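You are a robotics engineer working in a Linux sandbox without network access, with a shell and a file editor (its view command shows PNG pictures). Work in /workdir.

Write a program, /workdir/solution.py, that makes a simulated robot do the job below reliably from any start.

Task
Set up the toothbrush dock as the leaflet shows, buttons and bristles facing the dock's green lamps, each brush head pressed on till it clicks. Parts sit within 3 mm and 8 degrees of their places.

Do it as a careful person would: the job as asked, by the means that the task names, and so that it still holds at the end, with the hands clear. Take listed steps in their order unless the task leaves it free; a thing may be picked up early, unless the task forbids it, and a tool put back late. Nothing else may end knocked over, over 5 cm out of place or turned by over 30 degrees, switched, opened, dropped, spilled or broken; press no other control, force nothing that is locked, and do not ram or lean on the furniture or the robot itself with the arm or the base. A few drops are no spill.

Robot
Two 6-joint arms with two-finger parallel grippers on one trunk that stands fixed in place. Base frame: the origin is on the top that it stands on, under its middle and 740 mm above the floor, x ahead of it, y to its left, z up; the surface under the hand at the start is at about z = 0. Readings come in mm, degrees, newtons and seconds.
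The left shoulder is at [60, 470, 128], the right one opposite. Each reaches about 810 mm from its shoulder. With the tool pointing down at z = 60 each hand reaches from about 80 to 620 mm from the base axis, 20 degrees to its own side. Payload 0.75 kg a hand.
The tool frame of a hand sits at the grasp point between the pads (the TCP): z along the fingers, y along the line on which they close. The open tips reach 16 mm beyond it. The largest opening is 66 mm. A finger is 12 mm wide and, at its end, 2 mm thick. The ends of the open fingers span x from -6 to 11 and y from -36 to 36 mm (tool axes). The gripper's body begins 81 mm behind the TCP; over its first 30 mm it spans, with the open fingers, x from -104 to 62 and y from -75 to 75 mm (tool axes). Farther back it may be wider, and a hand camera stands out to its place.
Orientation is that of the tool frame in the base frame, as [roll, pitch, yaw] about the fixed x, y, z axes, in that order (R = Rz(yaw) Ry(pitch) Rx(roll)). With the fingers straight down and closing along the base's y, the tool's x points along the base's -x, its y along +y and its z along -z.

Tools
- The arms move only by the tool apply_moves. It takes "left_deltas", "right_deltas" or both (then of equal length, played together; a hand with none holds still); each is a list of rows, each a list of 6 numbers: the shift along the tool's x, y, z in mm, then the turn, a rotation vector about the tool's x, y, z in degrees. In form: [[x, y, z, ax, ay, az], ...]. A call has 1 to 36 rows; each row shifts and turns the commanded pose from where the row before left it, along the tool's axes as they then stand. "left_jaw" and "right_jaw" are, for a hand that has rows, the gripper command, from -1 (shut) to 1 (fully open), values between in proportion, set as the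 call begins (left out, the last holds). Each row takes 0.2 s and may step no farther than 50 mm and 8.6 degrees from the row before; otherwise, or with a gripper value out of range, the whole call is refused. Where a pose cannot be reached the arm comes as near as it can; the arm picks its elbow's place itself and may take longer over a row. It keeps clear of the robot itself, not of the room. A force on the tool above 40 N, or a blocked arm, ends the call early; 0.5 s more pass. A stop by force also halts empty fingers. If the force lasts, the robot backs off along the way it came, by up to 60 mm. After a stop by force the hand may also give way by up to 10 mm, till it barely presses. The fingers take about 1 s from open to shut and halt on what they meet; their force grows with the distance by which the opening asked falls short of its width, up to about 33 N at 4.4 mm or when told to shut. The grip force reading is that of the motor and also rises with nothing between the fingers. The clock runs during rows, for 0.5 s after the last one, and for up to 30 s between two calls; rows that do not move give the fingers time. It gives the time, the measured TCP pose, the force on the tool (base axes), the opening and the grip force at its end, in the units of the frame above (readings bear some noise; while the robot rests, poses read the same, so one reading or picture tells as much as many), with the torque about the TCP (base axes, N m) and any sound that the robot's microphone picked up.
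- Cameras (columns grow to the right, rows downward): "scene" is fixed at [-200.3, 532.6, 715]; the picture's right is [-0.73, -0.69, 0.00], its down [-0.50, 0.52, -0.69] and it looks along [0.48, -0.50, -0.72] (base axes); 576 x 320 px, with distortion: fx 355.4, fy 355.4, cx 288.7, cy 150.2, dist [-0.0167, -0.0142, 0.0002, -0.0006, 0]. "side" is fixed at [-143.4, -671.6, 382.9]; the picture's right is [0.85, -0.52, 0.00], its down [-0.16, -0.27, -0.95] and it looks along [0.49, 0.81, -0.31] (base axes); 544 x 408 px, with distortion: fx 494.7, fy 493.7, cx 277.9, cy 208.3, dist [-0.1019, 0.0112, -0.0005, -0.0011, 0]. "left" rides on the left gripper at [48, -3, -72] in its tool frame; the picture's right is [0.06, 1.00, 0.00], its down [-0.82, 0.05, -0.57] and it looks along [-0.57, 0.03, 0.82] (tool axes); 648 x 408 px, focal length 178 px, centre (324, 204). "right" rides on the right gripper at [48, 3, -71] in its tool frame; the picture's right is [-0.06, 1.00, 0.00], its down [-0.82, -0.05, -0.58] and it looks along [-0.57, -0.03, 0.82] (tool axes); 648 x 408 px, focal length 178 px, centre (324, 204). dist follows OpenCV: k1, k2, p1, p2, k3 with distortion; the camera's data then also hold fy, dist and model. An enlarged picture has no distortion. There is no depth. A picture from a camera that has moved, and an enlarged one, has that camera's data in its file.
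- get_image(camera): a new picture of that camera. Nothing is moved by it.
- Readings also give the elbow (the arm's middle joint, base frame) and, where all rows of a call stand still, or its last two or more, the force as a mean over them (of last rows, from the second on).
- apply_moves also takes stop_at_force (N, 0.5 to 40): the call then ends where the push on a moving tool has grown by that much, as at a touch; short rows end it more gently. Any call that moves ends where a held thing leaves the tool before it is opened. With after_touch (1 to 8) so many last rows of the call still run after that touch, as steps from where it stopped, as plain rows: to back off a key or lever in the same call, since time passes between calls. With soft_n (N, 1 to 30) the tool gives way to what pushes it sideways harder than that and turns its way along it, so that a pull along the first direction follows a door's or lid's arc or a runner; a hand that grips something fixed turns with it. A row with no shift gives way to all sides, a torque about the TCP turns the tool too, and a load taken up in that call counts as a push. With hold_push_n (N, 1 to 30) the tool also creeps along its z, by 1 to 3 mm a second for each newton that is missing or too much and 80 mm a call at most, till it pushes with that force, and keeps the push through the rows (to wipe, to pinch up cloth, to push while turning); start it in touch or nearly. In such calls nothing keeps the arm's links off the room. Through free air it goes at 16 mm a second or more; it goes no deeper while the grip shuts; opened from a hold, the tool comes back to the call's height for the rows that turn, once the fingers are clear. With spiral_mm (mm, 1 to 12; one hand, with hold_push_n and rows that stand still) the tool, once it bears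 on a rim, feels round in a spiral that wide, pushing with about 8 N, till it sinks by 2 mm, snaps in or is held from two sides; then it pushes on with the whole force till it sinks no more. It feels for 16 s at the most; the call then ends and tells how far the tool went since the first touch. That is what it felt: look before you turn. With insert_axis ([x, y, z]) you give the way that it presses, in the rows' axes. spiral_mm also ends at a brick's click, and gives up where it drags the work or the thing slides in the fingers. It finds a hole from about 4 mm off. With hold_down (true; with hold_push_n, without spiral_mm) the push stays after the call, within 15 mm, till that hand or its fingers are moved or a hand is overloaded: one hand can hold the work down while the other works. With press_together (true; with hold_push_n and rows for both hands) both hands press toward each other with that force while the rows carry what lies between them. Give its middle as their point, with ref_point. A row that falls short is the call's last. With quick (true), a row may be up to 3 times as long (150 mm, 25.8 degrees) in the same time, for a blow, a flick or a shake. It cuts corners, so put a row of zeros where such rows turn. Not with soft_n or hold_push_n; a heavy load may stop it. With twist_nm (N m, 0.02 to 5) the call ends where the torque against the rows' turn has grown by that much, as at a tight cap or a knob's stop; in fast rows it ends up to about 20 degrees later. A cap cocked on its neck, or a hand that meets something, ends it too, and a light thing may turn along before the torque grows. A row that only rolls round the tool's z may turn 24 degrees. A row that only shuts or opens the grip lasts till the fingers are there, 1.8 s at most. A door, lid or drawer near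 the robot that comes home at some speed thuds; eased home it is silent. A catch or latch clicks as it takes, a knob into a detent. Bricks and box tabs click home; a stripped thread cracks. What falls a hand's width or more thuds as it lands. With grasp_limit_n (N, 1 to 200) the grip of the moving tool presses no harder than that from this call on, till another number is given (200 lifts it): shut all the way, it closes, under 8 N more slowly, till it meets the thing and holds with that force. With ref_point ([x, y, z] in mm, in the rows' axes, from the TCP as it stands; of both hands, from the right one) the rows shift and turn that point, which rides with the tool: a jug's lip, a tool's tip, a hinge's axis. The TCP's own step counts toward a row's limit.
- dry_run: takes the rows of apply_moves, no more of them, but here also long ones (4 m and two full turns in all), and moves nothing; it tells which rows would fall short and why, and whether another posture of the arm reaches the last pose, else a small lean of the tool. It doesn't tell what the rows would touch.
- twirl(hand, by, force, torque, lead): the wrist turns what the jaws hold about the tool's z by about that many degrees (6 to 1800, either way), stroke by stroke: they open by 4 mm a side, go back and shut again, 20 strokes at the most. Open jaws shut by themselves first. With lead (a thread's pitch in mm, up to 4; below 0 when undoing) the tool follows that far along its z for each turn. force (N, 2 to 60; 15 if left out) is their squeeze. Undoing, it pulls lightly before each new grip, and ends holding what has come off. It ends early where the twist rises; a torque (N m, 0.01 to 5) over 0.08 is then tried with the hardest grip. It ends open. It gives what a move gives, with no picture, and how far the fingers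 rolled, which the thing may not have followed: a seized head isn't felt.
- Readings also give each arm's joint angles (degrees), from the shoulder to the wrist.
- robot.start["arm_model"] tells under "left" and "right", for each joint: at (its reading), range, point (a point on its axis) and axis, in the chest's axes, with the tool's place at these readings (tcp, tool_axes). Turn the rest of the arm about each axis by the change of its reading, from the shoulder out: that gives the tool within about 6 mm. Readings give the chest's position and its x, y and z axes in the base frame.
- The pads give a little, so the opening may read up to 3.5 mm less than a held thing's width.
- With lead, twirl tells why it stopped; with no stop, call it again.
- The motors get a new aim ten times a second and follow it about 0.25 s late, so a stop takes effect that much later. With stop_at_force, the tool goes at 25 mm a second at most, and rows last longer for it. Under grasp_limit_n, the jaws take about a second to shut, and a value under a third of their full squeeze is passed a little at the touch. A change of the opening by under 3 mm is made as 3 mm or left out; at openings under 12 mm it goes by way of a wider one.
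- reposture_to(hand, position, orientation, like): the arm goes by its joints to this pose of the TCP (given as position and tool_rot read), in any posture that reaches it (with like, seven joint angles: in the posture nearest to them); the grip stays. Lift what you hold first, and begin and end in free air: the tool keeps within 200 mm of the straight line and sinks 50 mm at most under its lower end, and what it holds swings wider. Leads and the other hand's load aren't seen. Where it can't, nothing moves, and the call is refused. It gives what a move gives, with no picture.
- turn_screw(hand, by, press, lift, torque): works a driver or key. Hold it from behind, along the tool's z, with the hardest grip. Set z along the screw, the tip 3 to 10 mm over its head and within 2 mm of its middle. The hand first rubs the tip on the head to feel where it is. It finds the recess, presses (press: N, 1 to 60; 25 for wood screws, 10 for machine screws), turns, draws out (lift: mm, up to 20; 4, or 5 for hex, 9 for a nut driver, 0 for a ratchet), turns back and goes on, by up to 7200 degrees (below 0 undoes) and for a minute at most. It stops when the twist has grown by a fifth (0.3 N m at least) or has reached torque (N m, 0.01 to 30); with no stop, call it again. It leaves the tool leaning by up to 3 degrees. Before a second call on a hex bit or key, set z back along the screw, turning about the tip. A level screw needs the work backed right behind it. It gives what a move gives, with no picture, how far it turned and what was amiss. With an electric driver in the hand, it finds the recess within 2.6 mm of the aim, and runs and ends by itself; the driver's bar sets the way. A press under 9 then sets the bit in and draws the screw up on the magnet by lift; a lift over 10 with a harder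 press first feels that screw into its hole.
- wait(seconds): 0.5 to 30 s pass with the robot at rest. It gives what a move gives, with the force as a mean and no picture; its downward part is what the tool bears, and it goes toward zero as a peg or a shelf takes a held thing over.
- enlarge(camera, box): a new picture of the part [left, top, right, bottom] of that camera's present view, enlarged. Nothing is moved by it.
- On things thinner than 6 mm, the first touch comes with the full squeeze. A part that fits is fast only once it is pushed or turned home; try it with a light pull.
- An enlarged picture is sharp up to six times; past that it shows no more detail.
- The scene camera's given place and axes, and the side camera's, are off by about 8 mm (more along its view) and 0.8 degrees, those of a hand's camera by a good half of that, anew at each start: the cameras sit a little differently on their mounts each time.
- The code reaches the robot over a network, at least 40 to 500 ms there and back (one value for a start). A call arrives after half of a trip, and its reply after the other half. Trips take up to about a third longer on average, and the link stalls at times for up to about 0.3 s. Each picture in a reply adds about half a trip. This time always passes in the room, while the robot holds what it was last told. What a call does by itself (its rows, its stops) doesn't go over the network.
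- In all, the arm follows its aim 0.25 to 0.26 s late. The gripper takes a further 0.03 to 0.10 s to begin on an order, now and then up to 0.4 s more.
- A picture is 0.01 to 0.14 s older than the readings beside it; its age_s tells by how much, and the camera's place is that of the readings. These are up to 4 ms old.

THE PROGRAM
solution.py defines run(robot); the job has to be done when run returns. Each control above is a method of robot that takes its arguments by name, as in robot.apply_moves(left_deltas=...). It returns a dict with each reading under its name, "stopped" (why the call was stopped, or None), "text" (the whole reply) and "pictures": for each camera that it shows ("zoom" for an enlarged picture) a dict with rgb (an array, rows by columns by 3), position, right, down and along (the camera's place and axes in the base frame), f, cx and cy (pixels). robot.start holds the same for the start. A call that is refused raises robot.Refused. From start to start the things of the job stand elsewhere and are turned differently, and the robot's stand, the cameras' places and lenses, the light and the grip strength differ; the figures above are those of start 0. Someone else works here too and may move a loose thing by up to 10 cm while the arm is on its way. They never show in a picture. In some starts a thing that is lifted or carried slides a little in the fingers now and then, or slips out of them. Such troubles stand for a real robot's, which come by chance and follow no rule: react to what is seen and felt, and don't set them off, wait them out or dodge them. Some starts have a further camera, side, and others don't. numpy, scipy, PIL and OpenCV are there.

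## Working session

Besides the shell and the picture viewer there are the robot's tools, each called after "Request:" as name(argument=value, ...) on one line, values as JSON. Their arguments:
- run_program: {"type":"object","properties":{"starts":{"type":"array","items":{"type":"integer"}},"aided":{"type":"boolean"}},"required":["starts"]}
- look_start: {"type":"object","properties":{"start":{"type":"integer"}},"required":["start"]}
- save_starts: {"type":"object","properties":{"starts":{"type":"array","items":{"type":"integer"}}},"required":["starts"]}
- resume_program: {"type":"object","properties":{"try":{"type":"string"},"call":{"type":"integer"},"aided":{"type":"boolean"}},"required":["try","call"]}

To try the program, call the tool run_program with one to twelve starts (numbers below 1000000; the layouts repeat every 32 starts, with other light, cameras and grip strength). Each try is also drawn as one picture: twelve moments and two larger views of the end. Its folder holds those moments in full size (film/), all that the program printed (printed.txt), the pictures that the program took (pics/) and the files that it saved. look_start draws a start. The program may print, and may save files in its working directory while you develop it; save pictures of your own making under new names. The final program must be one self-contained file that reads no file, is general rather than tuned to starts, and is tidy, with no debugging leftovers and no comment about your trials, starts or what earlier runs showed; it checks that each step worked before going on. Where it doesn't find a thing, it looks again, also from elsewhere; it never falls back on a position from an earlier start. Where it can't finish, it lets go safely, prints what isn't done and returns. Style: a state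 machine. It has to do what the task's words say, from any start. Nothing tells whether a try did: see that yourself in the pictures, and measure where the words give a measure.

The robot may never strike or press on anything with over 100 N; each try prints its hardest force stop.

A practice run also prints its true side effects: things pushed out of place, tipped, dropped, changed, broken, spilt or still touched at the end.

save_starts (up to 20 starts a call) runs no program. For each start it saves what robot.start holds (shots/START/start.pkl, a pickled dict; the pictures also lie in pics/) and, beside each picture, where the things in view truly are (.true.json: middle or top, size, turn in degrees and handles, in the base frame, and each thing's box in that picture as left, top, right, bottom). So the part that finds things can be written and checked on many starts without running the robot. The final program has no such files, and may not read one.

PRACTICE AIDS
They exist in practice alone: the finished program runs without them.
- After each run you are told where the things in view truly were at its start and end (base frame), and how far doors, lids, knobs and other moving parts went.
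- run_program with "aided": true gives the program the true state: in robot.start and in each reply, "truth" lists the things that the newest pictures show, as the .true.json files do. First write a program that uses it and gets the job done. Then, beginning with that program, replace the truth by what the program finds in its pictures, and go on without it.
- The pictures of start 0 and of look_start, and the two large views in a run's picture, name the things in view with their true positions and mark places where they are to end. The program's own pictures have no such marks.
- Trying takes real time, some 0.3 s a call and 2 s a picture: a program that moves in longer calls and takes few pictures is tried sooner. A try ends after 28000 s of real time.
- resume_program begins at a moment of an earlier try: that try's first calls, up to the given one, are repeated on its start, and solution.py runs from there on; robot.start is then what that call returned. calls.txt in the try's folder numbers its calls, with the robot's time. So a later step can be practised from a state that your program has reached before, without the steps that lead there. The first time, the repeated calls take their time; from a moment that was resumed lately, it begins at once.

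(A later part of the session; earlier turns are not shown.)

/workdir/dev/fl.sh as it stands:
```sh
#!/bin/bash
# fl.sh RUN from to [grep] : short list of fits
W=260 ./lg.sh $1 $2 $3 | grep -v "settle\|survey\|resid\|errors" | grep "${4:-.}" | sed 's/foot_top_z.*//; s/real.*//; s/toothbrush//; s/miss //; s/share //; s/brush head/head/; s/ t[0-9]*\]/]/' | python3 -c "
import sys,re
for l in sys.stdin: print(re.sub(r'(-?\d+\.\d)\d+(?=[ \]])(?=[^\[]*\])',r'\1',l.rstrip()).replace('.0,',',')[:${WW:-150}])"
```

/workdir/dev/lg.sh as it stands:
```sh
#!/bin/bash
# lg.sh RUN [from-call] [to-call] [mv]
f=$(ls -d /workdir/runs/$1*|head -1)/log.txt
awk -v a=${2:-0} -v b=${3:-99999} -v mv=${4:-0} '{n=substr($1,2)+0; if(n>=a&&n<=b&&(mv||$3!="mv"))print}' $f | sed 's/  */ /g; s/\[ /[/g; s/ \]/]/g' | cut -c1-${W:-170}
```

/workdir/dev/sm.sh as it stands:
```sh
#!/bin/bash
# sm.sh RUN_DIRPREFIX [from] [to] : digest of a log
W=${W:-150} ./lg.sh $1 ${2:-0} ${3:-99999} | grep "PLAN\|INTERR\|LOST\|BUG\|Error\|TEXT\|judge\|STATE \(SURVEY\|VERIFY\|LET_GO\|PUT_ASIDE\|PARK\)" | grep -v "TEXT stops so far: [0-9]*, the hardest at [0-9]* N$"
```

Request:
run_program(starts=[1,2,5,6,8,9], aided=true)

```text
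start 1: the program ran to its end; ended at 804 s after 525 calls; force stops 0; side effects: none; picture: runs/023_start1/film.png
truly, at the start (base frame, mm): toothbrush dock middle [246.0, 70.0, 21.0], turned 93.0 degrees; drip tray middle [56.0, 225.0, 8.0], turned 126.0 degrees; pink toothbrush handle middle [371.0, 323.0, 93.0], turned -91.0 degrees; yellow name ring middle [61.0, 54.0, 5.0], turned -63.0 degrees; black toothbrush handle middle [406.0, 449.0, 93.0], turned -127.0 degrees; green name ring middle [223.0, -79.0, 5.0], turned -164.0 degrees; teal toothbrush handle middle [389.0, 386.0, 93.0], turned -97.0 degrees; orange name ring middle [272.0, -251.0, 5.0], turned -157.0 degrees; brush head middle [277.0, -78.0, 50.0], turned -90.0 degrees; brush head middle [278.0, -133.0, 50.0], turned -90.0 degrees; brush head middle [278.0, -188.0, 50.0], turned -90.0 degrees; handle block middle [389.0, 386.0, 12.0], turned -105.0 degrees; leaflet middle [503.0, 17.0, 133.0], turned -97.0 degrees; peg board middle [279.0, -133.0, 14.0], turned -90.0 degrees
truly, at the end (base frame, mm): toothbrush dock middle [246.0, 69.0, 21.0], turned 93.0 degrees; drip tray middle [241.0, 69.0, 32.0], turned 93.0 degrees; pink toothbrush handle middle [244.0, 9.0, 116.0], turned 93.0 degrees; yellow name ring middle [244.0, 9.0, 173.0], turned -9.0 degrees; black toothbrush handle middle [241.0, 69.0, 116.0], turned 94.0 degrees; green name ring middle [241.0, 68.0, 173.0], turned -172.0 degrees; teal toothbrush handle middle [238.0, 129.0, 116.0], turned 94.0 degrees; orange name ring middle [238.0, 129.0, 173.0], turned 159.0 degrees; brush head middle [246.0, 9.0, 215.0], turned 92.0 degrees; brush head middle [239.0, 129.0, 215.0], turned 94.0 degrees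; brush head middle [243.0, 69.0, 215.0], turned 93.0 degrees; handle block middle [384.0, 387.0, 12.0], turned -105.0 degrees; peg board middle [278.0, -143.0, 14.0], turned -92.0 degrees
The dock is set up.

start 2: the program ran to its end; ended at 893 s after 514 calls; force stops 0; side effects: none; picture: runs/023_start2/film.png
truly, at the start (base frame, mm): toothbrush dock middle [154.0, 142.0, 21.0], turned 177.0 degrees; drip tray middle [391.0, 349.0, 8.0], turned -89.0 degrees; pink toothbrush handle middle [171.0, 267.0, 93.0], turned -115.0 degrees; yellow name ring middle [212.0, 6.0, 5.0], turned -156.0 degrees; black toothbrush handle middle [253.0, 368.0, 93.0], turned -151.0 degrees; green name ring middle [115.0, -51.0, 5.0], turned 19.0 degrees; teal toothbrush handle middle [212.0, 318.0, 93.0], turned -121.0 degrees; orange name ring middle [116.0, 56.0, 5.0], turned -103.0 degrees; brush head middle [350.0, -147.0, 50.0], turned -130.0 degrees; brush head middle [315.0, -189.0, 50.0], turned -130.0 degrees; brush head middle [279.0, -232.0, 50.0], turned -130.0 degrees; peg board middle [316.0, -191.0, 14.0], turned -130.0 degrees; handle block middle [212.0, 318.0, 12.0], turned -129.0 degrees; leaflet middle [571.0, 102.0, 133.0], turned -88.0 degrees
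truly, at the end (base frame, mm): toothbrush dock middle [154.0, 142.0, 21.0], turned 177.0 degrees; drip tray middle [155.0, 137.0, 32.0], turned 177.0 degrees; pink toothbrush handle middle [214.0, 134.0, 116.0], turned 178.0 degrees; yellow name ring middle [214.0, 134.0, 173.0], turned -159.0 degrees; black toothbrush handle middle [154.0, 138.0, 116.0], turned 177.0 degrees; green name ring middle [154.0, 138.0, 173.0], turned -24.0 degrees; teal toothbrush handle middle [95.0, 141.0, 116.0], turned 177.0 degrees; orange name ring middle [95.0, 140.0, 173.0], turned -86.0 degrees; brush head middle [95.0, 142.0, 216.0], turned 176.0 degrees; brush head middle [214.0, 135.0, 215.0], turned 178.0 degrees; brush head middle [154.0, 140.0, 215.0], turned 178.0 degrees; handle block middle [209.0, 320.0, 12.0], turned -129.0 degrees; peg board middle [312.0, -198.0, 14.0], turned -130.0 degrees
The dock is set up.

start 5: the program ran to its end; ended at 910 s after 504 calls; force stops 0; side effects: none; picture: runs/023_start5/film.png
truly, at the start (base frame, mm): toothbrush dock middle [269.0, 96.0, 21.0], turned 66.0 degrees; drip tray middle [210.0, 330.0, 8.0], turned 138.0 degrees; pink toothbrush handle middle [465.0, 313.0, 93.0], turned -79.0 degrees; yellow name ring middle [293.0, -273.0, 5.0], turned -176.0 degrees; black toothbrush handle middle [472.0, 442.0, 93.0], turned -115.0 degrees; green name ring middle [442.0, -247.0, 5.0], turned -142.0 degrees; teal toothbrush handle middle [468.0, 377.0, 93.0], turned -85.0 degrees; orange name ring middle [366.0, -46.0, 5.0], turned -106.0 degrees; brush head middle [429.0, -27.0, 50.0], turned -83.0 degrees; brush head middle [435.0, -81.0, 50.0], turned -83.0 degrees; brush head middle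 [442.0, -136.0, 50.0], turned -83.0 degrees; handle block middle [468.0, 377.0, 12.0], turned -93.0 degrees; peg board middle [437.0, -81.0, 14.0], turned -83.0 degrees
truly, at the end (base frame, mm): toothbrush dock middle [269.0, 96.0, 21.0], turned 66.0 degrees; drip tray middle [265.0, 96.0, 32.0], turned -114.0 degrees; pink toothbrush handle middle [240.0, 43.0, 116.0], turned 66.0 degrees; yellow name ring middle [240.0, 42.0, 173.0], turned -135.0 degrees; black toothbrush handle middle [265.0, 97.0, 116.0], turned 65.0 degrees; green name ring middle [265.0, 97.0, 173.0], turned 155.0 degrees; teal toothbrush handle middle [289.0, 152.0, 116.0], turned 64.0 degrees; orange name ring middle [289.0, 152.0, 173.0], turned 137.0 degrees; brush head middle [291.0, 151.0, 215.0], turned 64.0 degrees; brush head middle [241.0, 42.0, 216.0], turned 66.0 degrees; brush head middle [266.0, 97.0, 215.0], turned 65.0 degrees; handle block middle [464.0, 378.0, 12.0], turned -93.0 degrees
The dock is set up.

start 6: the program ran to its end; ended at 1003 s after 591 calls; force stops 0; side effects: none; picture: runs/023_start6/film.png
truly, at the start (base frame, mm): toothbrush dock middle [256.0, 3.0, 21.0], turned 16.0 degrees; drip tray middle [249.0, 272.0, 8.0], turned -95.0 degrees; pink toothbrush handle middle [512.0, 92.0, 93.0], turned -65.0 degrees; yellow name ring middle [159.0, -168.0, 5.0], turned -117.0 degrees; black toothbrush handle middle [487.0, 220.0, 93.0], turned -101.0 degrees; green name ring middle [177.0, -230.0, 5.0], turned 160.0 degrees; teal toothbrush handle middle [500.0, 156.0, 93.0], turned -71.0 degrees; orange name ring middle [283.0, -123.0, 5.0], turned 34.0 degrees; brush head middle [433.0, -105.0, 50.0], turned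 -59.0 degrees; brush head middle [461.0, -152.0, 50.0], turned -59.0 degrees; brush head middle [489.0, -199.0, 50.0], turned -59.0 degrees; peg board middle [463.0, -151.0, 14.0], turned -59.0 degrees; handle block middle [500.0, 156.0, 12.0], turned -79.0 degrees; leaflet middle [675.0, 14.0, 133.0], turned -92.0 degrees
truly, at the end (base frame, mm): toothbrush dock middle [256.0, 3.0, 21.0], turned 16.0 degrees; drip tray middle [255.0, 9.0, 32.0], turned -164.0 degrees; pink toothbrush handle middle [197.0, -8.0, 116.0], turned 15.0 degrees; yellow name ring middle [197.0, -8.0, 173.0], turned -122.0 degrees; black toothbrush handle middle [255.0, 8.0, 116.0], turned 15.0 degrees; green name ring middle [255.0, 8.0, 173.0], turned 107.0 degrees; teal toothbrush handle middle [312.0, 25.0, 116.0], turned 15.0 degrees; orange name ring middle [312.0, 24.0, 173.0], turned -9.0 degrees; brush head middle [313.0, 23.0, 216.0], turned 15.0 degrees; brush head middle [255.0, 6.0, 215.0], turned 16.0 degrees; brush head middle [198.0, -10.0, 215.0], turned 14.0 degrees
The dock is set up.

start 8: the program ran to its end; ended at 618 s after 405 calls; force stops 0; side effects: none; picture: runs/023_start8/film.png
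truly, at the start (base frame, mm): toothbrush dock middle [234.0, 188.0, 21.0], turned -154.0 degrees; drip tray middle [198.0, 412.0, 8.0], turned 75.0 degrees; pink toothbrush handle middle [356.0, 360.0, 93.0], turned -85.0 degrees; yellow name ring middle [417.0, -68.0, 5.0], turned 10.0 degrees; black toothbrush handle middle [376.0, 488.0, 93.0], turned -121.0 degrees; green name ring middle [154.0, -14.0, 5.0], turned -56.0 degrees; teal toothbrush handle middle [366.0, 424.0, 93.0], turned -91.0 degrees; orange name ring middle [363.0, 58.0, 5.0], turned 23.0 degrees; brush head middle [296.0, -119.0, 50.0], turned -82.0 degrees; brush head middle [304.0, -174.0, 50.0], turned -82.0 degrees; brush head middle [312.0, -228.0, 50.0], turned -82.0 degrees; handle block middle [366.0, 424.0, 12.0], turned -99.0 degrees; peg board middle [306.0, -173.0, 14.0], turned -82.0 degrees; leaflet middle [560.0, 135.0, 133.0], turned -88.0 degrees
truly, at the end (base frame, mm): toothbrush dock middle [234.0, 188.0, 21.0], turned -154.0 degrees; drip tray middle [236.0, 183.0, 32.0], turned -154.0 degrees; pink toothbrush handle middle [291.0, 210.0, 116.0], turned -154.0 degrees; yellow name ring middle [291.0, 210.0, 173.0], turned -117.0 degrees; black toothbrush handle middle [237.0, 183.0, 116.0], turned -154.0 degrees; green name ring middle [236.0, 183.0, 173.0], turned -79.0 degrees; teal toothbrush handle middle [182.0, 158.0, 116.0], turned -155.0 degrees; orange name ring middle [182.0, 158.0, 173.0], turned 9.0 degrees; brush head middle [293.0, -124.0, 50.0], turned -83.0 degrees; brush head middle [290.0, 211.0, 215.0], turned -155.0 degrees; brush head middle [236.0, 185.0, 215.0], turned -154.0 degrees; handle block middle [362.0, 425.0, 12.0], turned -99.0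 degrees; peg board middle [302.0, -179.0, 14.0], turned -83.0 degrees
Not in place: brush head 3

start 9: the program ran to its end; ended at 1123 s after 737 calls; force stops 0; side effects: none; picture: runs/023_start9/film.png
truly, at the start (base frame, mm): toothbrush dock middle [280.0, 88.0, 21.0], turned -163.0 degrees; drip tray middle [191.0, 251.0, 8.0], turned -20.0 degrees; pink toothbrush handle middle [192.0, 402.0, 93.0], turned -107.0 degrees; yellow name ring middle [389.0, -245.0, 5.0], turned -45.0 degrees; black toothbrush handle middle [259.0, 514.0, 93.0], turned -143.0 degrees; green name ring middle [234.0, -224.0, 5.0], turned 119.0 degrees; teal toothbrush handle middle [226.0, 457.0, 93.0], turned -112.0 degrees; orange name ring middle [449.0, 29.0, 5.0], turned -147.0 degrees; brush head middle [401.0, -55.0, 50.0], turned -93.0 degrees; brush head middle [398.0, -110.0, 50.0], turned -93.0 degrees; brush head middle [395.0, -165.0, 50.0], turned -93.0 degrees; handle block middle [225.0, 458.0, 12.0], turned -121.0 degrees; leaflet middle [599.0, 264.0, 133.0], turned -93.0 degrees
truly, at the end (base frame, mm): toothbrush dock middle [280.0, 87.0, 21.0], turned -164.0 degrees; drip tray middle [282.0, 82.0, 32.0], turned 16.0 degrees; pink toothbrush handle middle [305.0, -87.0, 14.0], turned 136.0 degrees; yellow name ring middle [265.0, -127.0, 13.0], turned -43.0 degrees; black toothbrush handle middle [282.0, 83.0, 116.0], turned -171.0 degrees; green name ring middle [281.0, 83.0, 173.0], turned -157.0 degrees; teal toothbrush handle middle [224.0, 66.0, 116.0], turned -163.0 degrees; orange name ring middle [224.0, 66.0, 173.0], turned 131.0 degrees; brush head middle [223.0, 68.0, 215.0], turned -163.0 degrees; brush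 head middle [236.0, -159.0, 15.0], turned 135.0 degrees; brush head middle [281.0, 84.0, 215.0], turned -155.0 degrees; handle block middle [222.0, 458.0, 12.0], turned -121.0 degrees
Not in place: drip tray, black handle, pink handle, teal handle
```

```bash
cd /workdir/dev; for s in 8 9; do echo == $s; ./sm.sh 023_start$s | cut -c1-140; done
```

```text
== 8
[17 t22] STATE SURVEY real 10 cpu 0
[84 t174] PLAN drip tray left cost 25.6 lean 28 q [-63. -4. 146. 18. 61. 25.] spot None
[109 t212] judge drip tray [0.51 -0. -0.21 -0.05 -0.57 0.3] True 0.0
[109 t212] PLAN black handle left cost 2.6 lean 1 q [3. -4. 115. -2. 69. 60.] spot None
[139 t251] judge black handle [0.08 0.13 -1.03 0.03 0.01 -0.46] True -0.46
[139 t251] PLAN pink handle left cost 2.8 lean 0 q [-19. -5. 115. -2. 69. -67.] spot None
[162 t282] judge pink handle [0.05 0.04 -0.19 0.09 -0.14 -0.87] True -0.87
[162 t282] PLAN teal handle left cost 2.8 lean 0 q [-8. -6. 116. -2. 69. 30.] spot None
[185 t314] judge teal handle [0.04 -0.55 0.04 0.21 -0.06 0.33] True 0.33
[185 t314] PLAN green ring left cost 4.3 lean 10 q [-74. 34. 81. -13. 64. -93.] spot None
[210 t347] judge green ring [0.4 0.42 0.24 0.04 0.03 129.96] True 0.0
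[210 t347] PLAN yellow ring left cost 6.8 lean 20 q [-54. 53. 47. -8. 60. -166.] spot None
[247 t397] judge yellow ring [0.51 0.02 -0.17 0.18 0.07 30.15] True 0.0
[247 t397] PLAN orange ring left cost 1.7 lean 0 q [-53. 38. 73. -2. 68. 23.] spot None
[271 t427] judge orange ring [-0.5 -0.1 -0.04 0.07 0.04 139.53] True 0.0
[271 t427] PLAN brush head 1 right cost 11.5 lean 0 q [44. 9. 116. -1. 54. 91.] spot [310. 0. 0. 0. 0. 60.]
[292 t462] PLAN brush head 1 left cost 1.3 lean 0 q [-61. 42. 63. -2. 74. 56.] spot None
[328 t512] TEXT heard: snap
[333 t518] judge brush head 1 [-0.02 0.07 0.32 -0.26 0.15 0.25] True 0.0
[333 t518] PLAN brush head 2 right cost 11.6 lean 0 q [50. 14. 109. -1. 57. 87.] spot [275. 35. 0. -0. -0. -120.]
[353 t549] PLAN brush head 2 left cost 1.5 lean 0 q [-63. 32. 81. -2. 66. 54.] spot None
[385 t594] TEXT heard: snap
[390 t599] judge brush head 2 [-0.08 0.3 -0.67 -0.36 0.21 -0.62] True 0.0
[390 t599] STATE VERIFY real 385 cpu 36
[393 t604] judge drip tray [0.93 0.11 -0.35 -0.43 0.2 0.41] True 0.0
[396 t607] judge brush head 1 [-0.62 -1.02 0.52 -0.08 0.18 0.88] True 0.0
[397 t607] judge black handle [0.3 0.36 -0.61 -0.23 -0.17 -0.59] True -0.15
[400 t611] judge brush head 2 [0.01 -0.39 0.2 -0.16 0.24 -1.56] True 0.0
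[401 t611] judge pink handle [-0.16 -0.33 0.1 -0.14 -0.07 1.24] True 0.46
[404 t615] judge teal handle [0.08 -1.01 0.38 -0.05 -0.06 -1.18] True -1.18
[404 t615] STATE PARK real 396 cpu 37
== 9
[17 t21] STATE SURVEY real 10 cpu 0
[95 t178] PLAN drip tray left cost 11.3 lean 0 q [-58. -3. 138. -1. 46. -41.] spot None
[124 t217] judge drip tray [0.08 0.37 0.28 0.37 -0.05 0.] True 0.0
[124 t217] PLAN black handle left cost 1.9 lean 0 q [14. -26. 135. -1. 71. -46.] spot None
[157 t260] judge black handle [0.31 -0.36 -0.74 -0.11 -0.21 -3.81] False -3.81
[157 t260] PLAN black handle left cost 1.9 lean 0 q [-60. 19. 80. -1. 83. 15.] spot None
[171 t277] judge black handle [-0.52 -0.65 -0.72 0.02 0.35 -44.9] False -44.9
[171 t277] PLAN black handle left cost 2.4 lean 0 q [-60. 19. 80. -1. 83. 36.] spot None
[203 t312] judge black handle [0.68 -0.66 -0.64 -0.22 -0.25 -3.03] True -3.03
[203 t312] PLAN pink handle left cost 2.8 lean 0 q [-26. -38. 142. -2. 77. 72.] spot None
[235 t354] judge pink handle [-1.67 1.11 -0.02 0.56 0.65 0.48] True 0.48
[235 t354] PLAN teal handle left cost 2.8 lean 0 q [-4. -34. 140. -2. 75. 55.] spot None
[261 t390] judge teal handle [0.35 -0.04 -0.23 0.24 0.1 0.61] True 0.61
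[261 t390] PLAN green ring right cost 6.4 lean 20 q [42. -2. 140. 32. 34. 112.] spot None
[279 t424] INTERRUPTED the way is out of reach
[280 t426] INTERRUPTED the part can't be placed as it is held
[280 t426] STATE PUT_ASIDE green ring real 254 cpu 32
[291 t446] PLAN green ring left cost 2.5 lean 10 q [-63. 46. 59. -12. 75. 88.] spot None
[318 t486] judge green ring [-0.86 0.47 0.95 -0.43 0.9 -120.24] True 0.0
[318 t486] PLAN yellow ring right cost 12.3 lean 0 q [32. 20. 105. 3. 58. 6.] spot [240. -35. 0. 0. 0. 0.]
[340 t522] PLAN yellow ring left cost 1.8 lean 0 q [-70. 43. 63. -2. 74. -32.] spot None
[376 t572] judge yellow ring [0.05 -0.35 0.37 -0.31 -0.08 -170.19] True 0.0
[376 t572] PLAN orange ring left cost 2.4 lean 10 q [-46. 49. 53. -7. 70. 34.] spot None
[400 t605] judge orange ring [-0.24 0.02 0.49 0.17 0.05 80.08] True 0.0
[400 t605] PLAN brush head 1 right cost 9.2 lean 28 q [28. 29. 89. 33. 72. 72.] spot None
[430 t655] TEXT heard: snap
[435 t660] judge brush head 1 [0.1 0.33 -0.13 0.78 -0.15 0.25] True 0.0
[435 t660] PLAN brush head 2 right cost 11.7 lean 0 q [44. 33. 76. 4. 73. 131.] spot [240. -35. 0. 0. 0. 180.]
[459 t708] PLAN brush head 2 left cost 1.4 lean 0 q [-70. 42. 63. -2. 75. -71.] spot None
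[508 t779] judge brush head 2 [0.19 0.57 -0.28 -0.68 -1.09 -0.32] False 0.0
[508 t779] PLAN brush head 2 left cost 1.6 lean 0 q [-52. 21. 65. -1. 95. -115.] spot None
[535 t812] judge brush head 2 [0.18 0.55 0. -0.56 -1.14 -0.7] True 0.0
[535 t812] PLAN brush head 3 right cost 6.2 lean 20 q [41. 51. 46. 21. 94. 67.] spot None
[578 t869] TEXT heard: snap
[583 t874] judge brush head 3 [0.19 0.12 0.12 0.16 -0.31 -0.11] True 0.0
[583 t874] STATE VERIFY real 621 cpu 55
[587 t884] judge drip tray [0.35 0.17 0.09 -0.25 0.36 0.3] True 0.0
[591 t894] judge brush head 1 [-0.41 -1.66 0.63 -0.17 -0.18 11.3] True 0.0
[592 t894] judge black handle [-0.42 0.3 -0.36 0.04 0.36 -15.95] False -10.3
[595 t897] judge brush head 2 [-0.29 -0.63 0.51 0.12 0.02 -26.46] True 0.0
[596 t897] judge pink handle [0.57 -1.71 0.23 0.01 -0.37 69.31] False 56.08
[599 t907] judge brush head 3 [-0.25 -0.97 0.27 0.06 -0.15 -0.34] True 0.0
[600 t907] judge teal handle [0.45 -0.11 -0.19 -0.32 -0.14 0.36] True 0.19
[600 t907] PLAN black handle left cost 25.0 lean 41 q [-51. -2. 117. -37. 32. 50.] spot None
[614 t926] INTERRUPTED the part can't be placed as it is held
[615 t928] STATE PUT_ASIDE black handle real 653 cpu 59
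[625 t943] PLAN black handle left cost 30.9 lean 47 q [-44. -20. 145. -65. 36. -89.] spot None
[651 t982] judge black handle [-0.43 -0.36 -0.04 0.32 -0.12 1.51] False 7.16
[651 t982] PLAN black handle right cost 22.7 lean 35 q [58. 32. 65. 33. 65. -56.] spot None
[669 t1011] judge black handle [-0.95 -0.72 0.01 0.14 -0.04 -6.13] True -0.48
[669 t1011] PLAN pink handle left cost 31.5 lean 28 q [-42. 32. 63. -26. 101. 118.] spot [415. 280. 0. -0. -0. -90.]
[691 t1049] PLAN pink handle left cost 12.1 lean 29 q [-31. -5. 121. 8. 37. -19.] spot None
[732 t1114] TEXT heard: thud
[734 t1114] LOST pink handle
[735 t1118] STATE SURVEY pink handle real 803 cpu 74
[735 t1118] BUG Traceback (most recent call last):
ValueError: high - low < 0
[736 t1119] STATE SURVEY pink handle real 804 cpu 74
[736 t1119] BUG Traceback (most recent call last):
ValueError: high - low < 0
[736 t1119] STATE SURVEY pink handle real 804 cpu 74
[736 t1119] BUG Traceback (most recent call last):
ValueError: high - low < 0
[736 t1119] STATE SURVEY pink handle real 804 cpu 74
[736 t1119] BUG Traceback (most recent call last):
ValueError: high - low < 0
[736 t1119] STATE SURVEY pink handle real 804 cpu 74
[736 t1119] BUG Traceback (most recent call last):
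ValueError: high - low < 0
[736 t1119] STATE SURVEY pink handle real 804 cpu 74
[736 t1119] BUG Traceback (most recent call last):
ValueError: high - low < 0
[736 t1119] STATE SURVEY pink handle real 804 cpu 74
[736 t1119] BUG Traceback (most recent call last):
ValueError: high - low < 0
[736 t1119] STATE SURVEY pink handle real 804 cpu 74
[736 t1119] BUG Traceback (most recent call last):
ValueError: high - low < 0
[736 t1119] STATE SURVEY pink handle real 804 cpu 75
[736 t1119] BUG Traceback (most recent call last):
ValueError: high - low < 0
[736 t1119] STATE SURVEY pink handle real 804 cpu 75
[736 t1119] BUG Traceback (most recent call last):
ValueError: high - low < 0
[736 t1119] STATE SURVEY pink handle real 804 cpu 75
[736 t1119] BUG Traceback (most recent call last):
ValueError: high - low < 0
[736 t1119] STATE SURVEY pink handle real 804 cpu 75
[736 t1119] BUG Traceback (most recent call last):
ValueError: high - low < 0
[736 t1119] STATE SURVEY pink handle real 804 cpu 75
[736 t1119] BUG Traceback (most recent call last):
ValueError: high - low < 0
[736 t1119] STATE SURVEY pink handle real 804 cpu 75
[736 t1119] BUG Traceback (most recent call last):
ValueError: high - low < 0
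[736 t1119] STATE SURVEY pink handle real 804 cpu 75
[736 t1119] BUG Traceback (most recent call last):
ValueError: high - low < 0
[736 t1119] STATE SURVEY pink handle real 804 cpu 75
[736 t1119] BUG Traceback (most recent call last):
ValueError: high - low < 0
[736 t1119] STATE SURVEY pink handle real 804 cpu 75
[736 t1119] BUG Traceback (most recent call last):
ValueError: high - low < 0
[736 t1119] STATE SURVEY pink handle real 804 cpu 75
[736 t1119] BUG Traceback (most recent call last):
ValueError: high - low < 0
[736 t1119] STATE SURVEY pink handle real 804 cpu 75
[736 t1119] BUG Traceback (most recent call last):
ValueError: high - low < 0
[736 t1119] STATE SURVEY pink handle real 804 cpu 75
[736 t1119] BUG Traceback (most recent call last):
ValueError: high - low < 0
[736 t1119] STATE SURVEY pink handle real 804 cpu 75
[736 t1119] BUG Traceback (most recent call last):
ValueError: high - low < 0
[736 t1119] STATE SURVEY pink handle real 804 cpu 75
[736 t1119] BUG Traceback (most recent call last):
ValueError: high - low < 0
[736 t1119] STATE SURVEY pink handle real 804 cpu 75
[736 t1119] BUG Traceback (most recent call last):
ValueError: high - low < 0
[736 t1119] STATE SURVEY pink handle real 804 cpu 75
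[736 t1119] BUG Traceback (most recent call last):
ValueError: high - low < 0
[736 t1119] STATE SURVEY pink handle real 804 cpu 75
[736 t1119] BUG Traceback (most recent call last):
ValueError: high - low < 0
[736 t1119] STATE SURVEY pink handle real 804 cpu 75
[736 t1119] BUG Traceback (most recent call last):
ValueError: high - low < 0
[736 t1119] STATE LET_GO pink handle real 804 cpu 75
[736 t1119] STATE PARK pink handle real 804 cpu 75
```

```bash
cd /workdir/dev; for s in 1 2 5 6; do echo == $s; ./sm.sh 023_start$s | grep -v "judge.*True\|heard: snap$" | grep -v "PLAN.*cost [0-9]\.[0-9] .*None" | cut -c1-140; done
```

```text
== 1
[16 t22] STATE SURVEY real 10 cpu 0
[80 t156] PLAN drip tray left cost 39.1 lean 20 q [-70. 4. 132. -31. 41. 97.] spot [240. 350. 0. 0. 0. 90.]
[90 t175] TEXT stopped in row 6 (left hand): the held thing left the tool; the commanded pose is now the measured one
[90 t175] INTERRUPTED stopped in row 6 (left hand): the held thing left the tool; the commanded pose is now the measured one
[92 t179] STATE SURVEY drip tray real 93 cpu 16
[108 t202] PLAN drip tray left cost 12.7 lean 0 q [-73. -6. 140. -1. 43. -4.] spot None
[241 t390] PLAN yellow ring left cost 14.1 lean 35 q [-73. 22. 110. -46. 54. 118.] spot None
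[310 t485] INTERRUPTED the place is out of reach
[311 t488] STATE PUT_ASIDE orange ring real 283 cpu 30
[354 t549] PLAN brush head 1 right cost 10.7 lean 28 q [57. 28. 92. -11. 89. -21.] spot None
[448 t688] PLAN brush head 3 right cost 13.1 lean 0 q [56. 18. 103. -0. 62. -116.] spot [345. 0. 0. 0. 0. 60.]
[507 t774] STATE VERIFY real 524 cpu 45
[524 t800] STATE PARK real 537 cpu 48
== 2
[16 t25] STATE SURVEY real 12 cpu 0
[104 t242] PLAN drip tray left cost 12.0 lean 1 q [-19. 13. 116. -4. 53. 71.] spot None
[111 t253] LOST drip tray
[112 t258] STATE SURVEY drip tray real 126 cpu 20
[132 t291] PLAN drip tray left cost 12.0 lean 1 q [-5. 12. 118. -4. 52. -94.] spot None
[216 t412] PLAN teal handle left cost 17.5 lean 28 q [-43. -45. 150. -4. 48. 1.] spot None
[319 t563] PLAN brush head 1 right cost 12.3 lean 0 q [46. 6. 121. -2. 56. 146.] spot [310. 0. 0. 0. 0. 0.]
[377 t667] PLAN brush head 2 right cost 11.5 lean 0 q [47. 15. 107. -1. 60. -4.] spot [310. 0. 0. -0. -0. -150.]
[442 t773] PLAN brush head 3 right cost 15.0 lean 0 q [48. 23. 94. -1. 65. -92.] spot [345. -35. 0. -0. -0. -120.]
[498 t872] STATE VERIFY real 558 cpu 43
[513 t889] STATE PARK real 569 cpu 45
== 5
[16 t24] STATE SURVEY real 10 cpu 0
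[81 t190] PLAN drip tray left cost 11.3 lean 0 q [-44. -11. 146. 2. 45. 1.] spot None
[91 t210] TEXT stopped in row 8 (left hand): the held thing left the tool; the commanded pose is now the measured one
[91 t210] INTERRUPTED stopped in row 8 (left hand): the held thing left the tool; the commanded pose is now the measured one
[93 t215] STATE SURVEY drip tray real 104 cpu 15
[109 t240] PLAN drip tray left cost 14.8 lean 20 q [-42. 3. 133. 2. 64. 3.] spot None
[262 t503] TEXT stopped in row 5 (right hand): the held thing left the tool; the commanded pose is now the measured one
[262 t503] INTERRUPTED stopped in row 5 (right hand): the held thing left the tool; the commanded pose is now the measured one
[264 t508] STATE SURVEY yellow ring real 271 cpu 25
[331 t617] PLAN brush head 1 right cost 11.6 lean 0 q [42. 37. 70. -4. 74. 83.] spot [345. 0. 0. 0. 0. 150.]
[488 t887] STATE VERIFY real 559 cpu 39
[503 t904] STATE PARK real 571 cpu 41
== 6
[17 t27] STATE SURVEY real 12 cpu 0
[111 t243] PLAN drip tray left cost 11.3 lean 0 q [-45. 0. 134. -0. 47. -129.] spot None
[121 t260] TEXT stopped in row 5 (left hand): the held thing left the tool; the commanded pose is now the measured one
[121 t260] INTERRUPTED stopped in row 5 (left hand): the held thing left the tool; the commanded pose is now the measured one
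[123 t265] STATE SURVEY drip tray real 129 cpu 19
[139 t292] PLAN drip tray left cost 11.3 lean 0 q [-48. 4. 128. -1. 48. -123.] spot None
[200 t381] PLAN pink handle left cost 21.6 lean 20 q [-43. 40. 51. 12. 75. -39.] spot [450. 350. 0. 0. 0. 60.]
[253 t474] PLAN teal handle left cost 14.8 lean 10 q [-38. 35. 58. 7. 81. -47.] spot [310. 140. 0. 0. 0. 30.]
[405 t704] LOST brush head 1
[406 t707] STATE SURVEY brush head 1 real 395 cpu 38
[521 t889] INTERRUPTED the part can't be placed as it is held
[522 t891] STATE PUT_ASIDE brush head 3 real 550 cpu 46
[572 t965] STATE VERIFY real 618 cpu 49
[590 t998] STATE PARK real 634 cpu 51
```

```bash
cd /workdir/dev; WW=175 ./fl.sh 023_start9 124 204 "black\|grip\|judge" | grep -v STATE; WW=175 ./fl.sh 023_start9 583 600 "fit"
```

```text
[124] judge drip tray [0.0 0.3 0.2 0.3 -0.0 0.] True 0.0
[124] PLAN black handle left cost 1.9 lean 0 q [14. -26. 135. -1. 71. -46.] spot None
[126] fit 44 black handle l 0.62 n 133 0.39 sur 1.7 f 845 moved [2.0 -0.9 -1.4 -0.1 -0.0 0.] true [259, 514, 93.0] -143 tilt=0
[126] fit 45 black handle l 0.62 n 133 0.39 sur 1.7 f 845 moved [2.0 -0.9 -1.4 -0.2 -0.0 0.] true [259, 514, 93.0] -143 tilt=0
[130] fit 46 black handle l 0.60 n 127 0.35 sur 1.1 f 318 moved [0.1 0.4 -0.8 -0.1 -0.0 0.] true [259, 514, 93.0] -143 tilt=0
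[130] fit 47 black handle l 0.60 n 127 0.34 sur 1.0 f 318 moved [0.1 0.5 -0.8 -0.1 -0. 0.] true [259, 514, 93.0] -143 tilt=0
[131] grip 25.2 26.5
[133] fit 48 black handle l 0.51 n 98 0.47 sur 0.7 f 301 moved [0.2 0.8 -0.4 0.5 -0.2 0.0] true [255, 513, 152.0] -143 tilt=0
[133] fit 49 black handle l 0.51 n 98 0.46 sur 0.2 f 301 moved [0.2 1.0 -0.4 0.6 -0.2 0.0] true [255, 513, 152.0] -143 tilt=0
[135] fit 50 black handle l 0.51 n 98 0.43 sur 0.3 f 306 moved [-0.0 -0.4 0.1 -0.1 0.0 0.0] true [281, 85, 167.0] 87 tilt=2
[135] fit 51 black handle l 0.58 n 99 0.53 sur 1.7 f 306 moved [-0.5 -12.3 1.2 -4.6 -0.0 -5.0] true [281, 85, 167.0] 87 tilt=2
[137] fit 52 black handle l 0.58 n 98 0.76 sur 1.7 f 282 moved [-0.7 0.3 -1.1 -0.1 0.2 -1.1] true [283, 78, 165.0] 92 tilt=3
[137] fit 53 black handle l 0.61 n 103 0.66 sur 1.7 f 282 moved [0.9 0.7 -1.3 -0.0 -0.4 -7.3] true [283, 78, 165.0] 92 tilt=3
[139] fit 54 black handle l 0.64 n 106 0.67 sur 1.0 f 286 moved [-1. 2.1 0.1 0.8 0.3 -0.4] true [286, 80, 167.0] 99 tilt=4
[139] fit 55 black handle l 0.69 n 114 0.56 sur 2.0 f 286 moved [-2.8 7.3 0.7 3.0 1.2 -3.] true [286, 80, 167.0] 99 tilt=4
[145] fit 57 black handle l 0.67 n 112 0.58 sur 1.0 f 295 moved [0.8 -2.1 0.0 -1. -0.3 -0.7] true [282, 82, 134.0] 102 tilt=1
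[145] fit 58 black handle l 0.72 n 117 0.52 sur 1.5 f 295 moved [0.0 0.9 0.1 0.3 -0. -7.2] true [282, 82, 134.0] 102 tilt=1
[149] fit 60 black handle l 0.76 n 125 0.41 sur 0.3 f 294 moved [0.2 -0.2 -0.0 -0.1 -0.1 -0.3] true [282, 82, 135.0] 110 tilt=1
[149] fit 61 black handle l 0.76 n 125 0.37 sur 0.9 f 294 moved [-0.5 1.8 0.0 0.7 0.2 -4.1] true [282, 82, 135.0] 110 tilt=1
[156] fit 63 black handle l 0.86 n 160 0.43 sur 1.4 f 778 moved [0.1 -0.6 -0.8 -0.1 -0.1 -3.7] true [281, 83, 116.0] 110 tilt=0
[157] judge black handle [0.3 -0.3 -0.7 -0.1 -0.2 -3.8] False -3.81
[157] PLAN black handle left cost 1.9 lean 0 q [-60. 19. 80. -1. 83. 15.] spot None
[159] fit 65 black handle l 0.57 n 123 0.55 sur 1.4 f 831 moved [0.0 0.4 -0.8 -0.1 0.2 -2.8] true [281, 83, 116.0] 110 tilt=0
[159] fit 66 black handle l 0.79 n 143 0.62 sur 5.5 f 831 moved [-0.4 0.0 -0.5 -0.3 0.3 -36.2] true [281, 83, 116.0] 110 tilt=0
[163] fit 67 black handle l 0.78 n 143 0.51 sur 2.1 f 324 moved [0.0 0.1 0.0 -0.3 0.4 -2.8] true [281, 83, 116.0] 110 tilt=0
[165] grip 25.2 26.5
[170] fit 69 black handle l 0.77 n 143 0.38 sur 2.1 f 826 moved [-0.2 -0.7 -0.9 -0.2 0.3 -6.0] true [282, 83, 116.0] 114 tilt=0
[171] judge black handle [-0.5 -0.6 -0.7 0.0 0.3 -44.9] False -44.9
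[171] PLAN black handle left cost 2.4 lean 0 q [-60. 19. 80. -1. 83. 36.] spot None
[173] fit 71 black handle l 0.79 n 148 0.47 sur 2.7 f 801 moved [0.1 -0.9 -0.5 -0.2 0.2 -7.5] true [282, 83, 116.0] 114 tilt=0
[177] fit 72 black handle l 0.81 n 148 0.52 sur 1.1 f 316 moved [-0.0 -0.0 0.0 -0.3 0.3 -1.0] true [282, 83, 116.0] 114 tilt=0
[179] grip 24.9 26.5
[181] fit 74 black handle l 0.77 n 123 0.53 sur 1.0 f 298 moved [-0.6 2.3 -0.0 1.2 0.3 -0.1] true [282, 85, 170.0] 114 tilt=1
[181] fit 75 black handle l 0.79 n 125 0.50 sur 0.6 f 298 moved [-0.9 3.2 0.0 1.5 0.4 -2.5] true [282, 85, 170.0] 114 tilt=1
[183] fit 76 black handle l 0.69 n 111 0.45 sur 0.3 f 304 moved [-0.4 0.4 0.0 0.2 0.1 0.0] true [280, 83, 168.0] 167 tilt=1
[183] fit 77 black handle l 0.72 n 115 0.45 sur 1.9 f 304 moved [-0.6 -0.0 0.1 0.0 0.2 -9.4] true [280, 83, 168.0] 167 tilt=1
[188] fit 79 black handle l 0.71 n 114 0.52 sur 0.3 f 305 moved [-0.3 0.3 0.0 0.1 0.1 -0.2] true [281, 83, 133.0] 168 tilt=0
[188] fit 80 black handle l 0.80 n 124 0.52 sur 1.9 f 305 moved [-0.7 -0.0 0.0 0. 0.2 -9.3] true [281, 83, 133.0] 168 tilt=0
[190] fit 81 black handle l 0.76 n 118 0.51 sur 0.5 f 304 moved [0.6 -0.5 -0.0 -0.2 -0.2 -0.5] true [279, 84, 172.0] 177 tilt=1
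[190] fit 82 black handle l 0.78 n 120 0.45 sur 0.9 f 304 moved [0.5 0.1 -0.0 0.0 -0.1 -4.4] true [279, 84, 172.0] 177 tilt=1
[195] fit 84 black handle l 0.78 n 121 0.52 sur 0.6 f 303 moved [0. 0.2 0.1 0.1 0.0 -0.6] true [282, 83, 133.0] 177 tilt=0
[195] fit 85 black handle l 0.79 n 121 0.46 sur 1.1 f 303 moved [-0.0 0.8 0.1 0.3 0.0 -5.6] true [282, 83, 133.0] 177 tilt=0
[202] fit 87 black handle l 0.82 n 148 0.57 sur 1.3 f 808 moved [0.7 -0.8 -0.8 -0.2 -0.1 -3.1] true [281, 83, 116.0] 178 tilt=0
[203] judge black handle [0.6 -0.6 -0.6 -0.2 -0.2 -3.0] True -3.03
[583] fit 266 teal handle r 0.79 n 113 0.36 sur 0.9 f 985 moved [0.6 0.7 0.1 0.3 -0.1 0.3] true [224, 66, 116.0] -163 tilt=0
[586] fit 267 drip tray l 0.96 n 155 0.41 sur 0.9 f 829 moved [1.1 0.2 0.4 0.2 0.0 0.1] true [282, 82, 32.0] 17 tilt=0
[587] fit 268 dock l 1.00 n 159 0.26 sur 1.2 f 770 moved [0.8 0.8 0.3 0.5 -0.3 -0.0] true [280, 88, 21.0] -163 tilt=0
[590] fit 269 black handle l 0.88 n 184 0.50 sur 5.2 f 1071 moved [-1.8 0.3 -0.2 0.3 0.3 -12.6] true [281, 83, 116.0] 178 tilt=0
[591] fit 270 head 1 l 0.99 n 95 0.37 sur 3.8 f 1071 moved [-0.4 -1.6 0.4 0.1 0.2 11.0] true [281, 85, 215.0] -166 tilt=0
[592] fit 271 dock l 1.00 n 160 0.19 sur 0.7 f 466 moved [-1.1 0.4 0.1 0.2 -0.0 0.1] true [280, 88, 21.0] -163 tilt=0
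[594] fit 272 pink handle l 0.60 n 185 0.39 sur 2.2 f 1031 moved [4.5 -1.0 -0.0 0.2 -0.4 -0.7] true [339, 101, 116.0] -56 tilt=0
[594] fit 273 pink handle l 0.74 n 201 0.39 sur 4.7 f 1031 moved [4.6 -1.8 -0.1 -0.1 -0.4 25.2] true [339, 101, 116.0] -56 tilt=0
[595] fit 274 head 2 l 0.63 n 58 0.41 sur 0.8 f 959 moved [-0.2 -0.4 -0.0 0.0 -0.4 -0.0] true [337, 102, 215.0] -120 tilt=0
[595] fit 275 head 2 l 0.99 n 90 0.29 sur 1.1 f 959 moved [-0.2 -0.6 0.3 -0.0 -0.4 -25.7] true [337, 102, 215.0] -120 tilt=0
[596] fit 276 dock l 1.00 n 167 0.11 sur 0.8 f 712 moved [1.8 0.3 -0.2 0.0 -0.1 -0.1] true [280, 88, 21.0] -163 tilt=0
[598] fit 277 teal handle l 0.83 n 234 0.51 sur 1.3 f 1071 moved [-0.5 -2.8 -0.6 -0.1 -0.2 -0.5] true [224, 66, 116.0] -163 tilt=0
[599] fit 278 head 3 l 0.99 n 96 0.22 sur 0.9 f 1071 moved [-0.2 -0.9 -0.3 -0.0 -0.3 -0.2] true [223, 68, 215.0] -163 tilt=0
[600] fit 279 dock l 1.00 n 169 0.17 sur 1.0 f 598 moved [-1.2 -2.4 -0.5 0.2 -0.0 0.0] true [280, 88, 21.0] -163 tilt=0
```

```bash
cd /workdir/dev; WW=175 ./fl.sh 023_start9 0 96 "fit.*\(black\|pink\|teal\) handle"; W=150 ./lg.sh 023_start9 90 96 | grep "survey.*handle"
```

```text
[62] fit 13 black handle l 0.98 n 127 0.32 sur 1.0 f 702 moved [-0.5 0.9 -3.4 -0.4 -0.1 180.] true [259, 514, 93.0] -143 tilt=0
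[64] fit 14 black handle l 0.77 n 128 0.34 sur 0.5 f 620 moved [0.3 1.6 1.1 0.2 0.2 -179.9] true [259, 514, 93.0] -143 tilt=0
[67] fit 15 black handle l 0.96 n 148 0.33 sur 0.7 f 660 moved [1.5 2.4 -0.1 0.2 -0.2 178.3] true [259, 514, 93.0] -143 tilt=0
[67] fit 16 black handle l 0.78 n 143 0.34 sur 1.6 f 660 moved [-0.1 0.5 -0.0 0.1 0.0 9.1] true [259, 514, 93.0] -143 tilt=0
[69] fit 17 pink handle l 0.75 n 135 0.42 sur 0.8 f 788 moved [-1.0 0.9 -1.4 0.2 0.1 -179.9] true [192, 402, 93.0] -107 tilt=0
[71] fit 18 pink handle l 0.80 n 154 0.40 sur 1.3 f 649 moved [-0.9 0.5 1.2 0.0 -0.0 5.4] true [192, 402, 93.0] -107 tilt=0
[71] fit 19 pink handle l 0.69 n 159 0.45 sur 2.1 f 649 moved [-0.1 0.4 -0.0 0.1 0.0 -12.0] true [192, 402, 93.0] -107 tilt=0
[73] fit 20 teal handle l 0.70 n 128 0.32 sur 0.5 f 686 moved [-2.6 -0. -0.7 0.0 0.1 -179.9] true [226, 457, 93.0] -112 tilt=0
[75] fit 21 teal handle l 0.87 n 165 0.48 sur 1.7 f 667 moved [1.9 -0.5 -1.6 1.6 -0.4 -175.5] true [226, 457, 93.0] -112 tilt=0
[78] fit 22 teal handle l 0.89 n 170 0.36 sur 1.1 f 516 moved [2.2 -0.6 0.5 0.7 -0.5 -176.6] true [226, 457, 93.0] -112 tilt=0
[78] fit 23 teal handle l 0.89 n 173 0.37 sur 1.1 f 516 moved [-0.3 0.1 0.1 0.0 0.1 -5.9] true [226, 457, 93.0] -112 tilt=0
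[80] fit 24 teal handle l 0.74 n 178 0.42 sur 0.6 f 886 moved [-0.1 0.8 -0.1 -0.0 0.4 -1.2] true [226, 457, 93.0] -112 tilt=0
[95 t178] survey handle block [228.9 458.5 0.] 59.8 0.0 off [3.9 0.5] -179.2
[95 t178] survey black handle [260.6 516.7 2.5] -32.5 0.2 off [1.6 2.4] 110.5
[95 t178] survey pink handle [195.8 402. 4.8] 129.3 0.1 off [3.9 0.1] -123.7
[95 t178] survey teal handle [228. 456.9 3.1] -110.2 0.4 off [2.3 0.4] 1.8
```

```bash
cd /workdir/dev; python3 vf.py 023_start9 13 14 16 17 19 24 && echo ok
```

```text
ok
```

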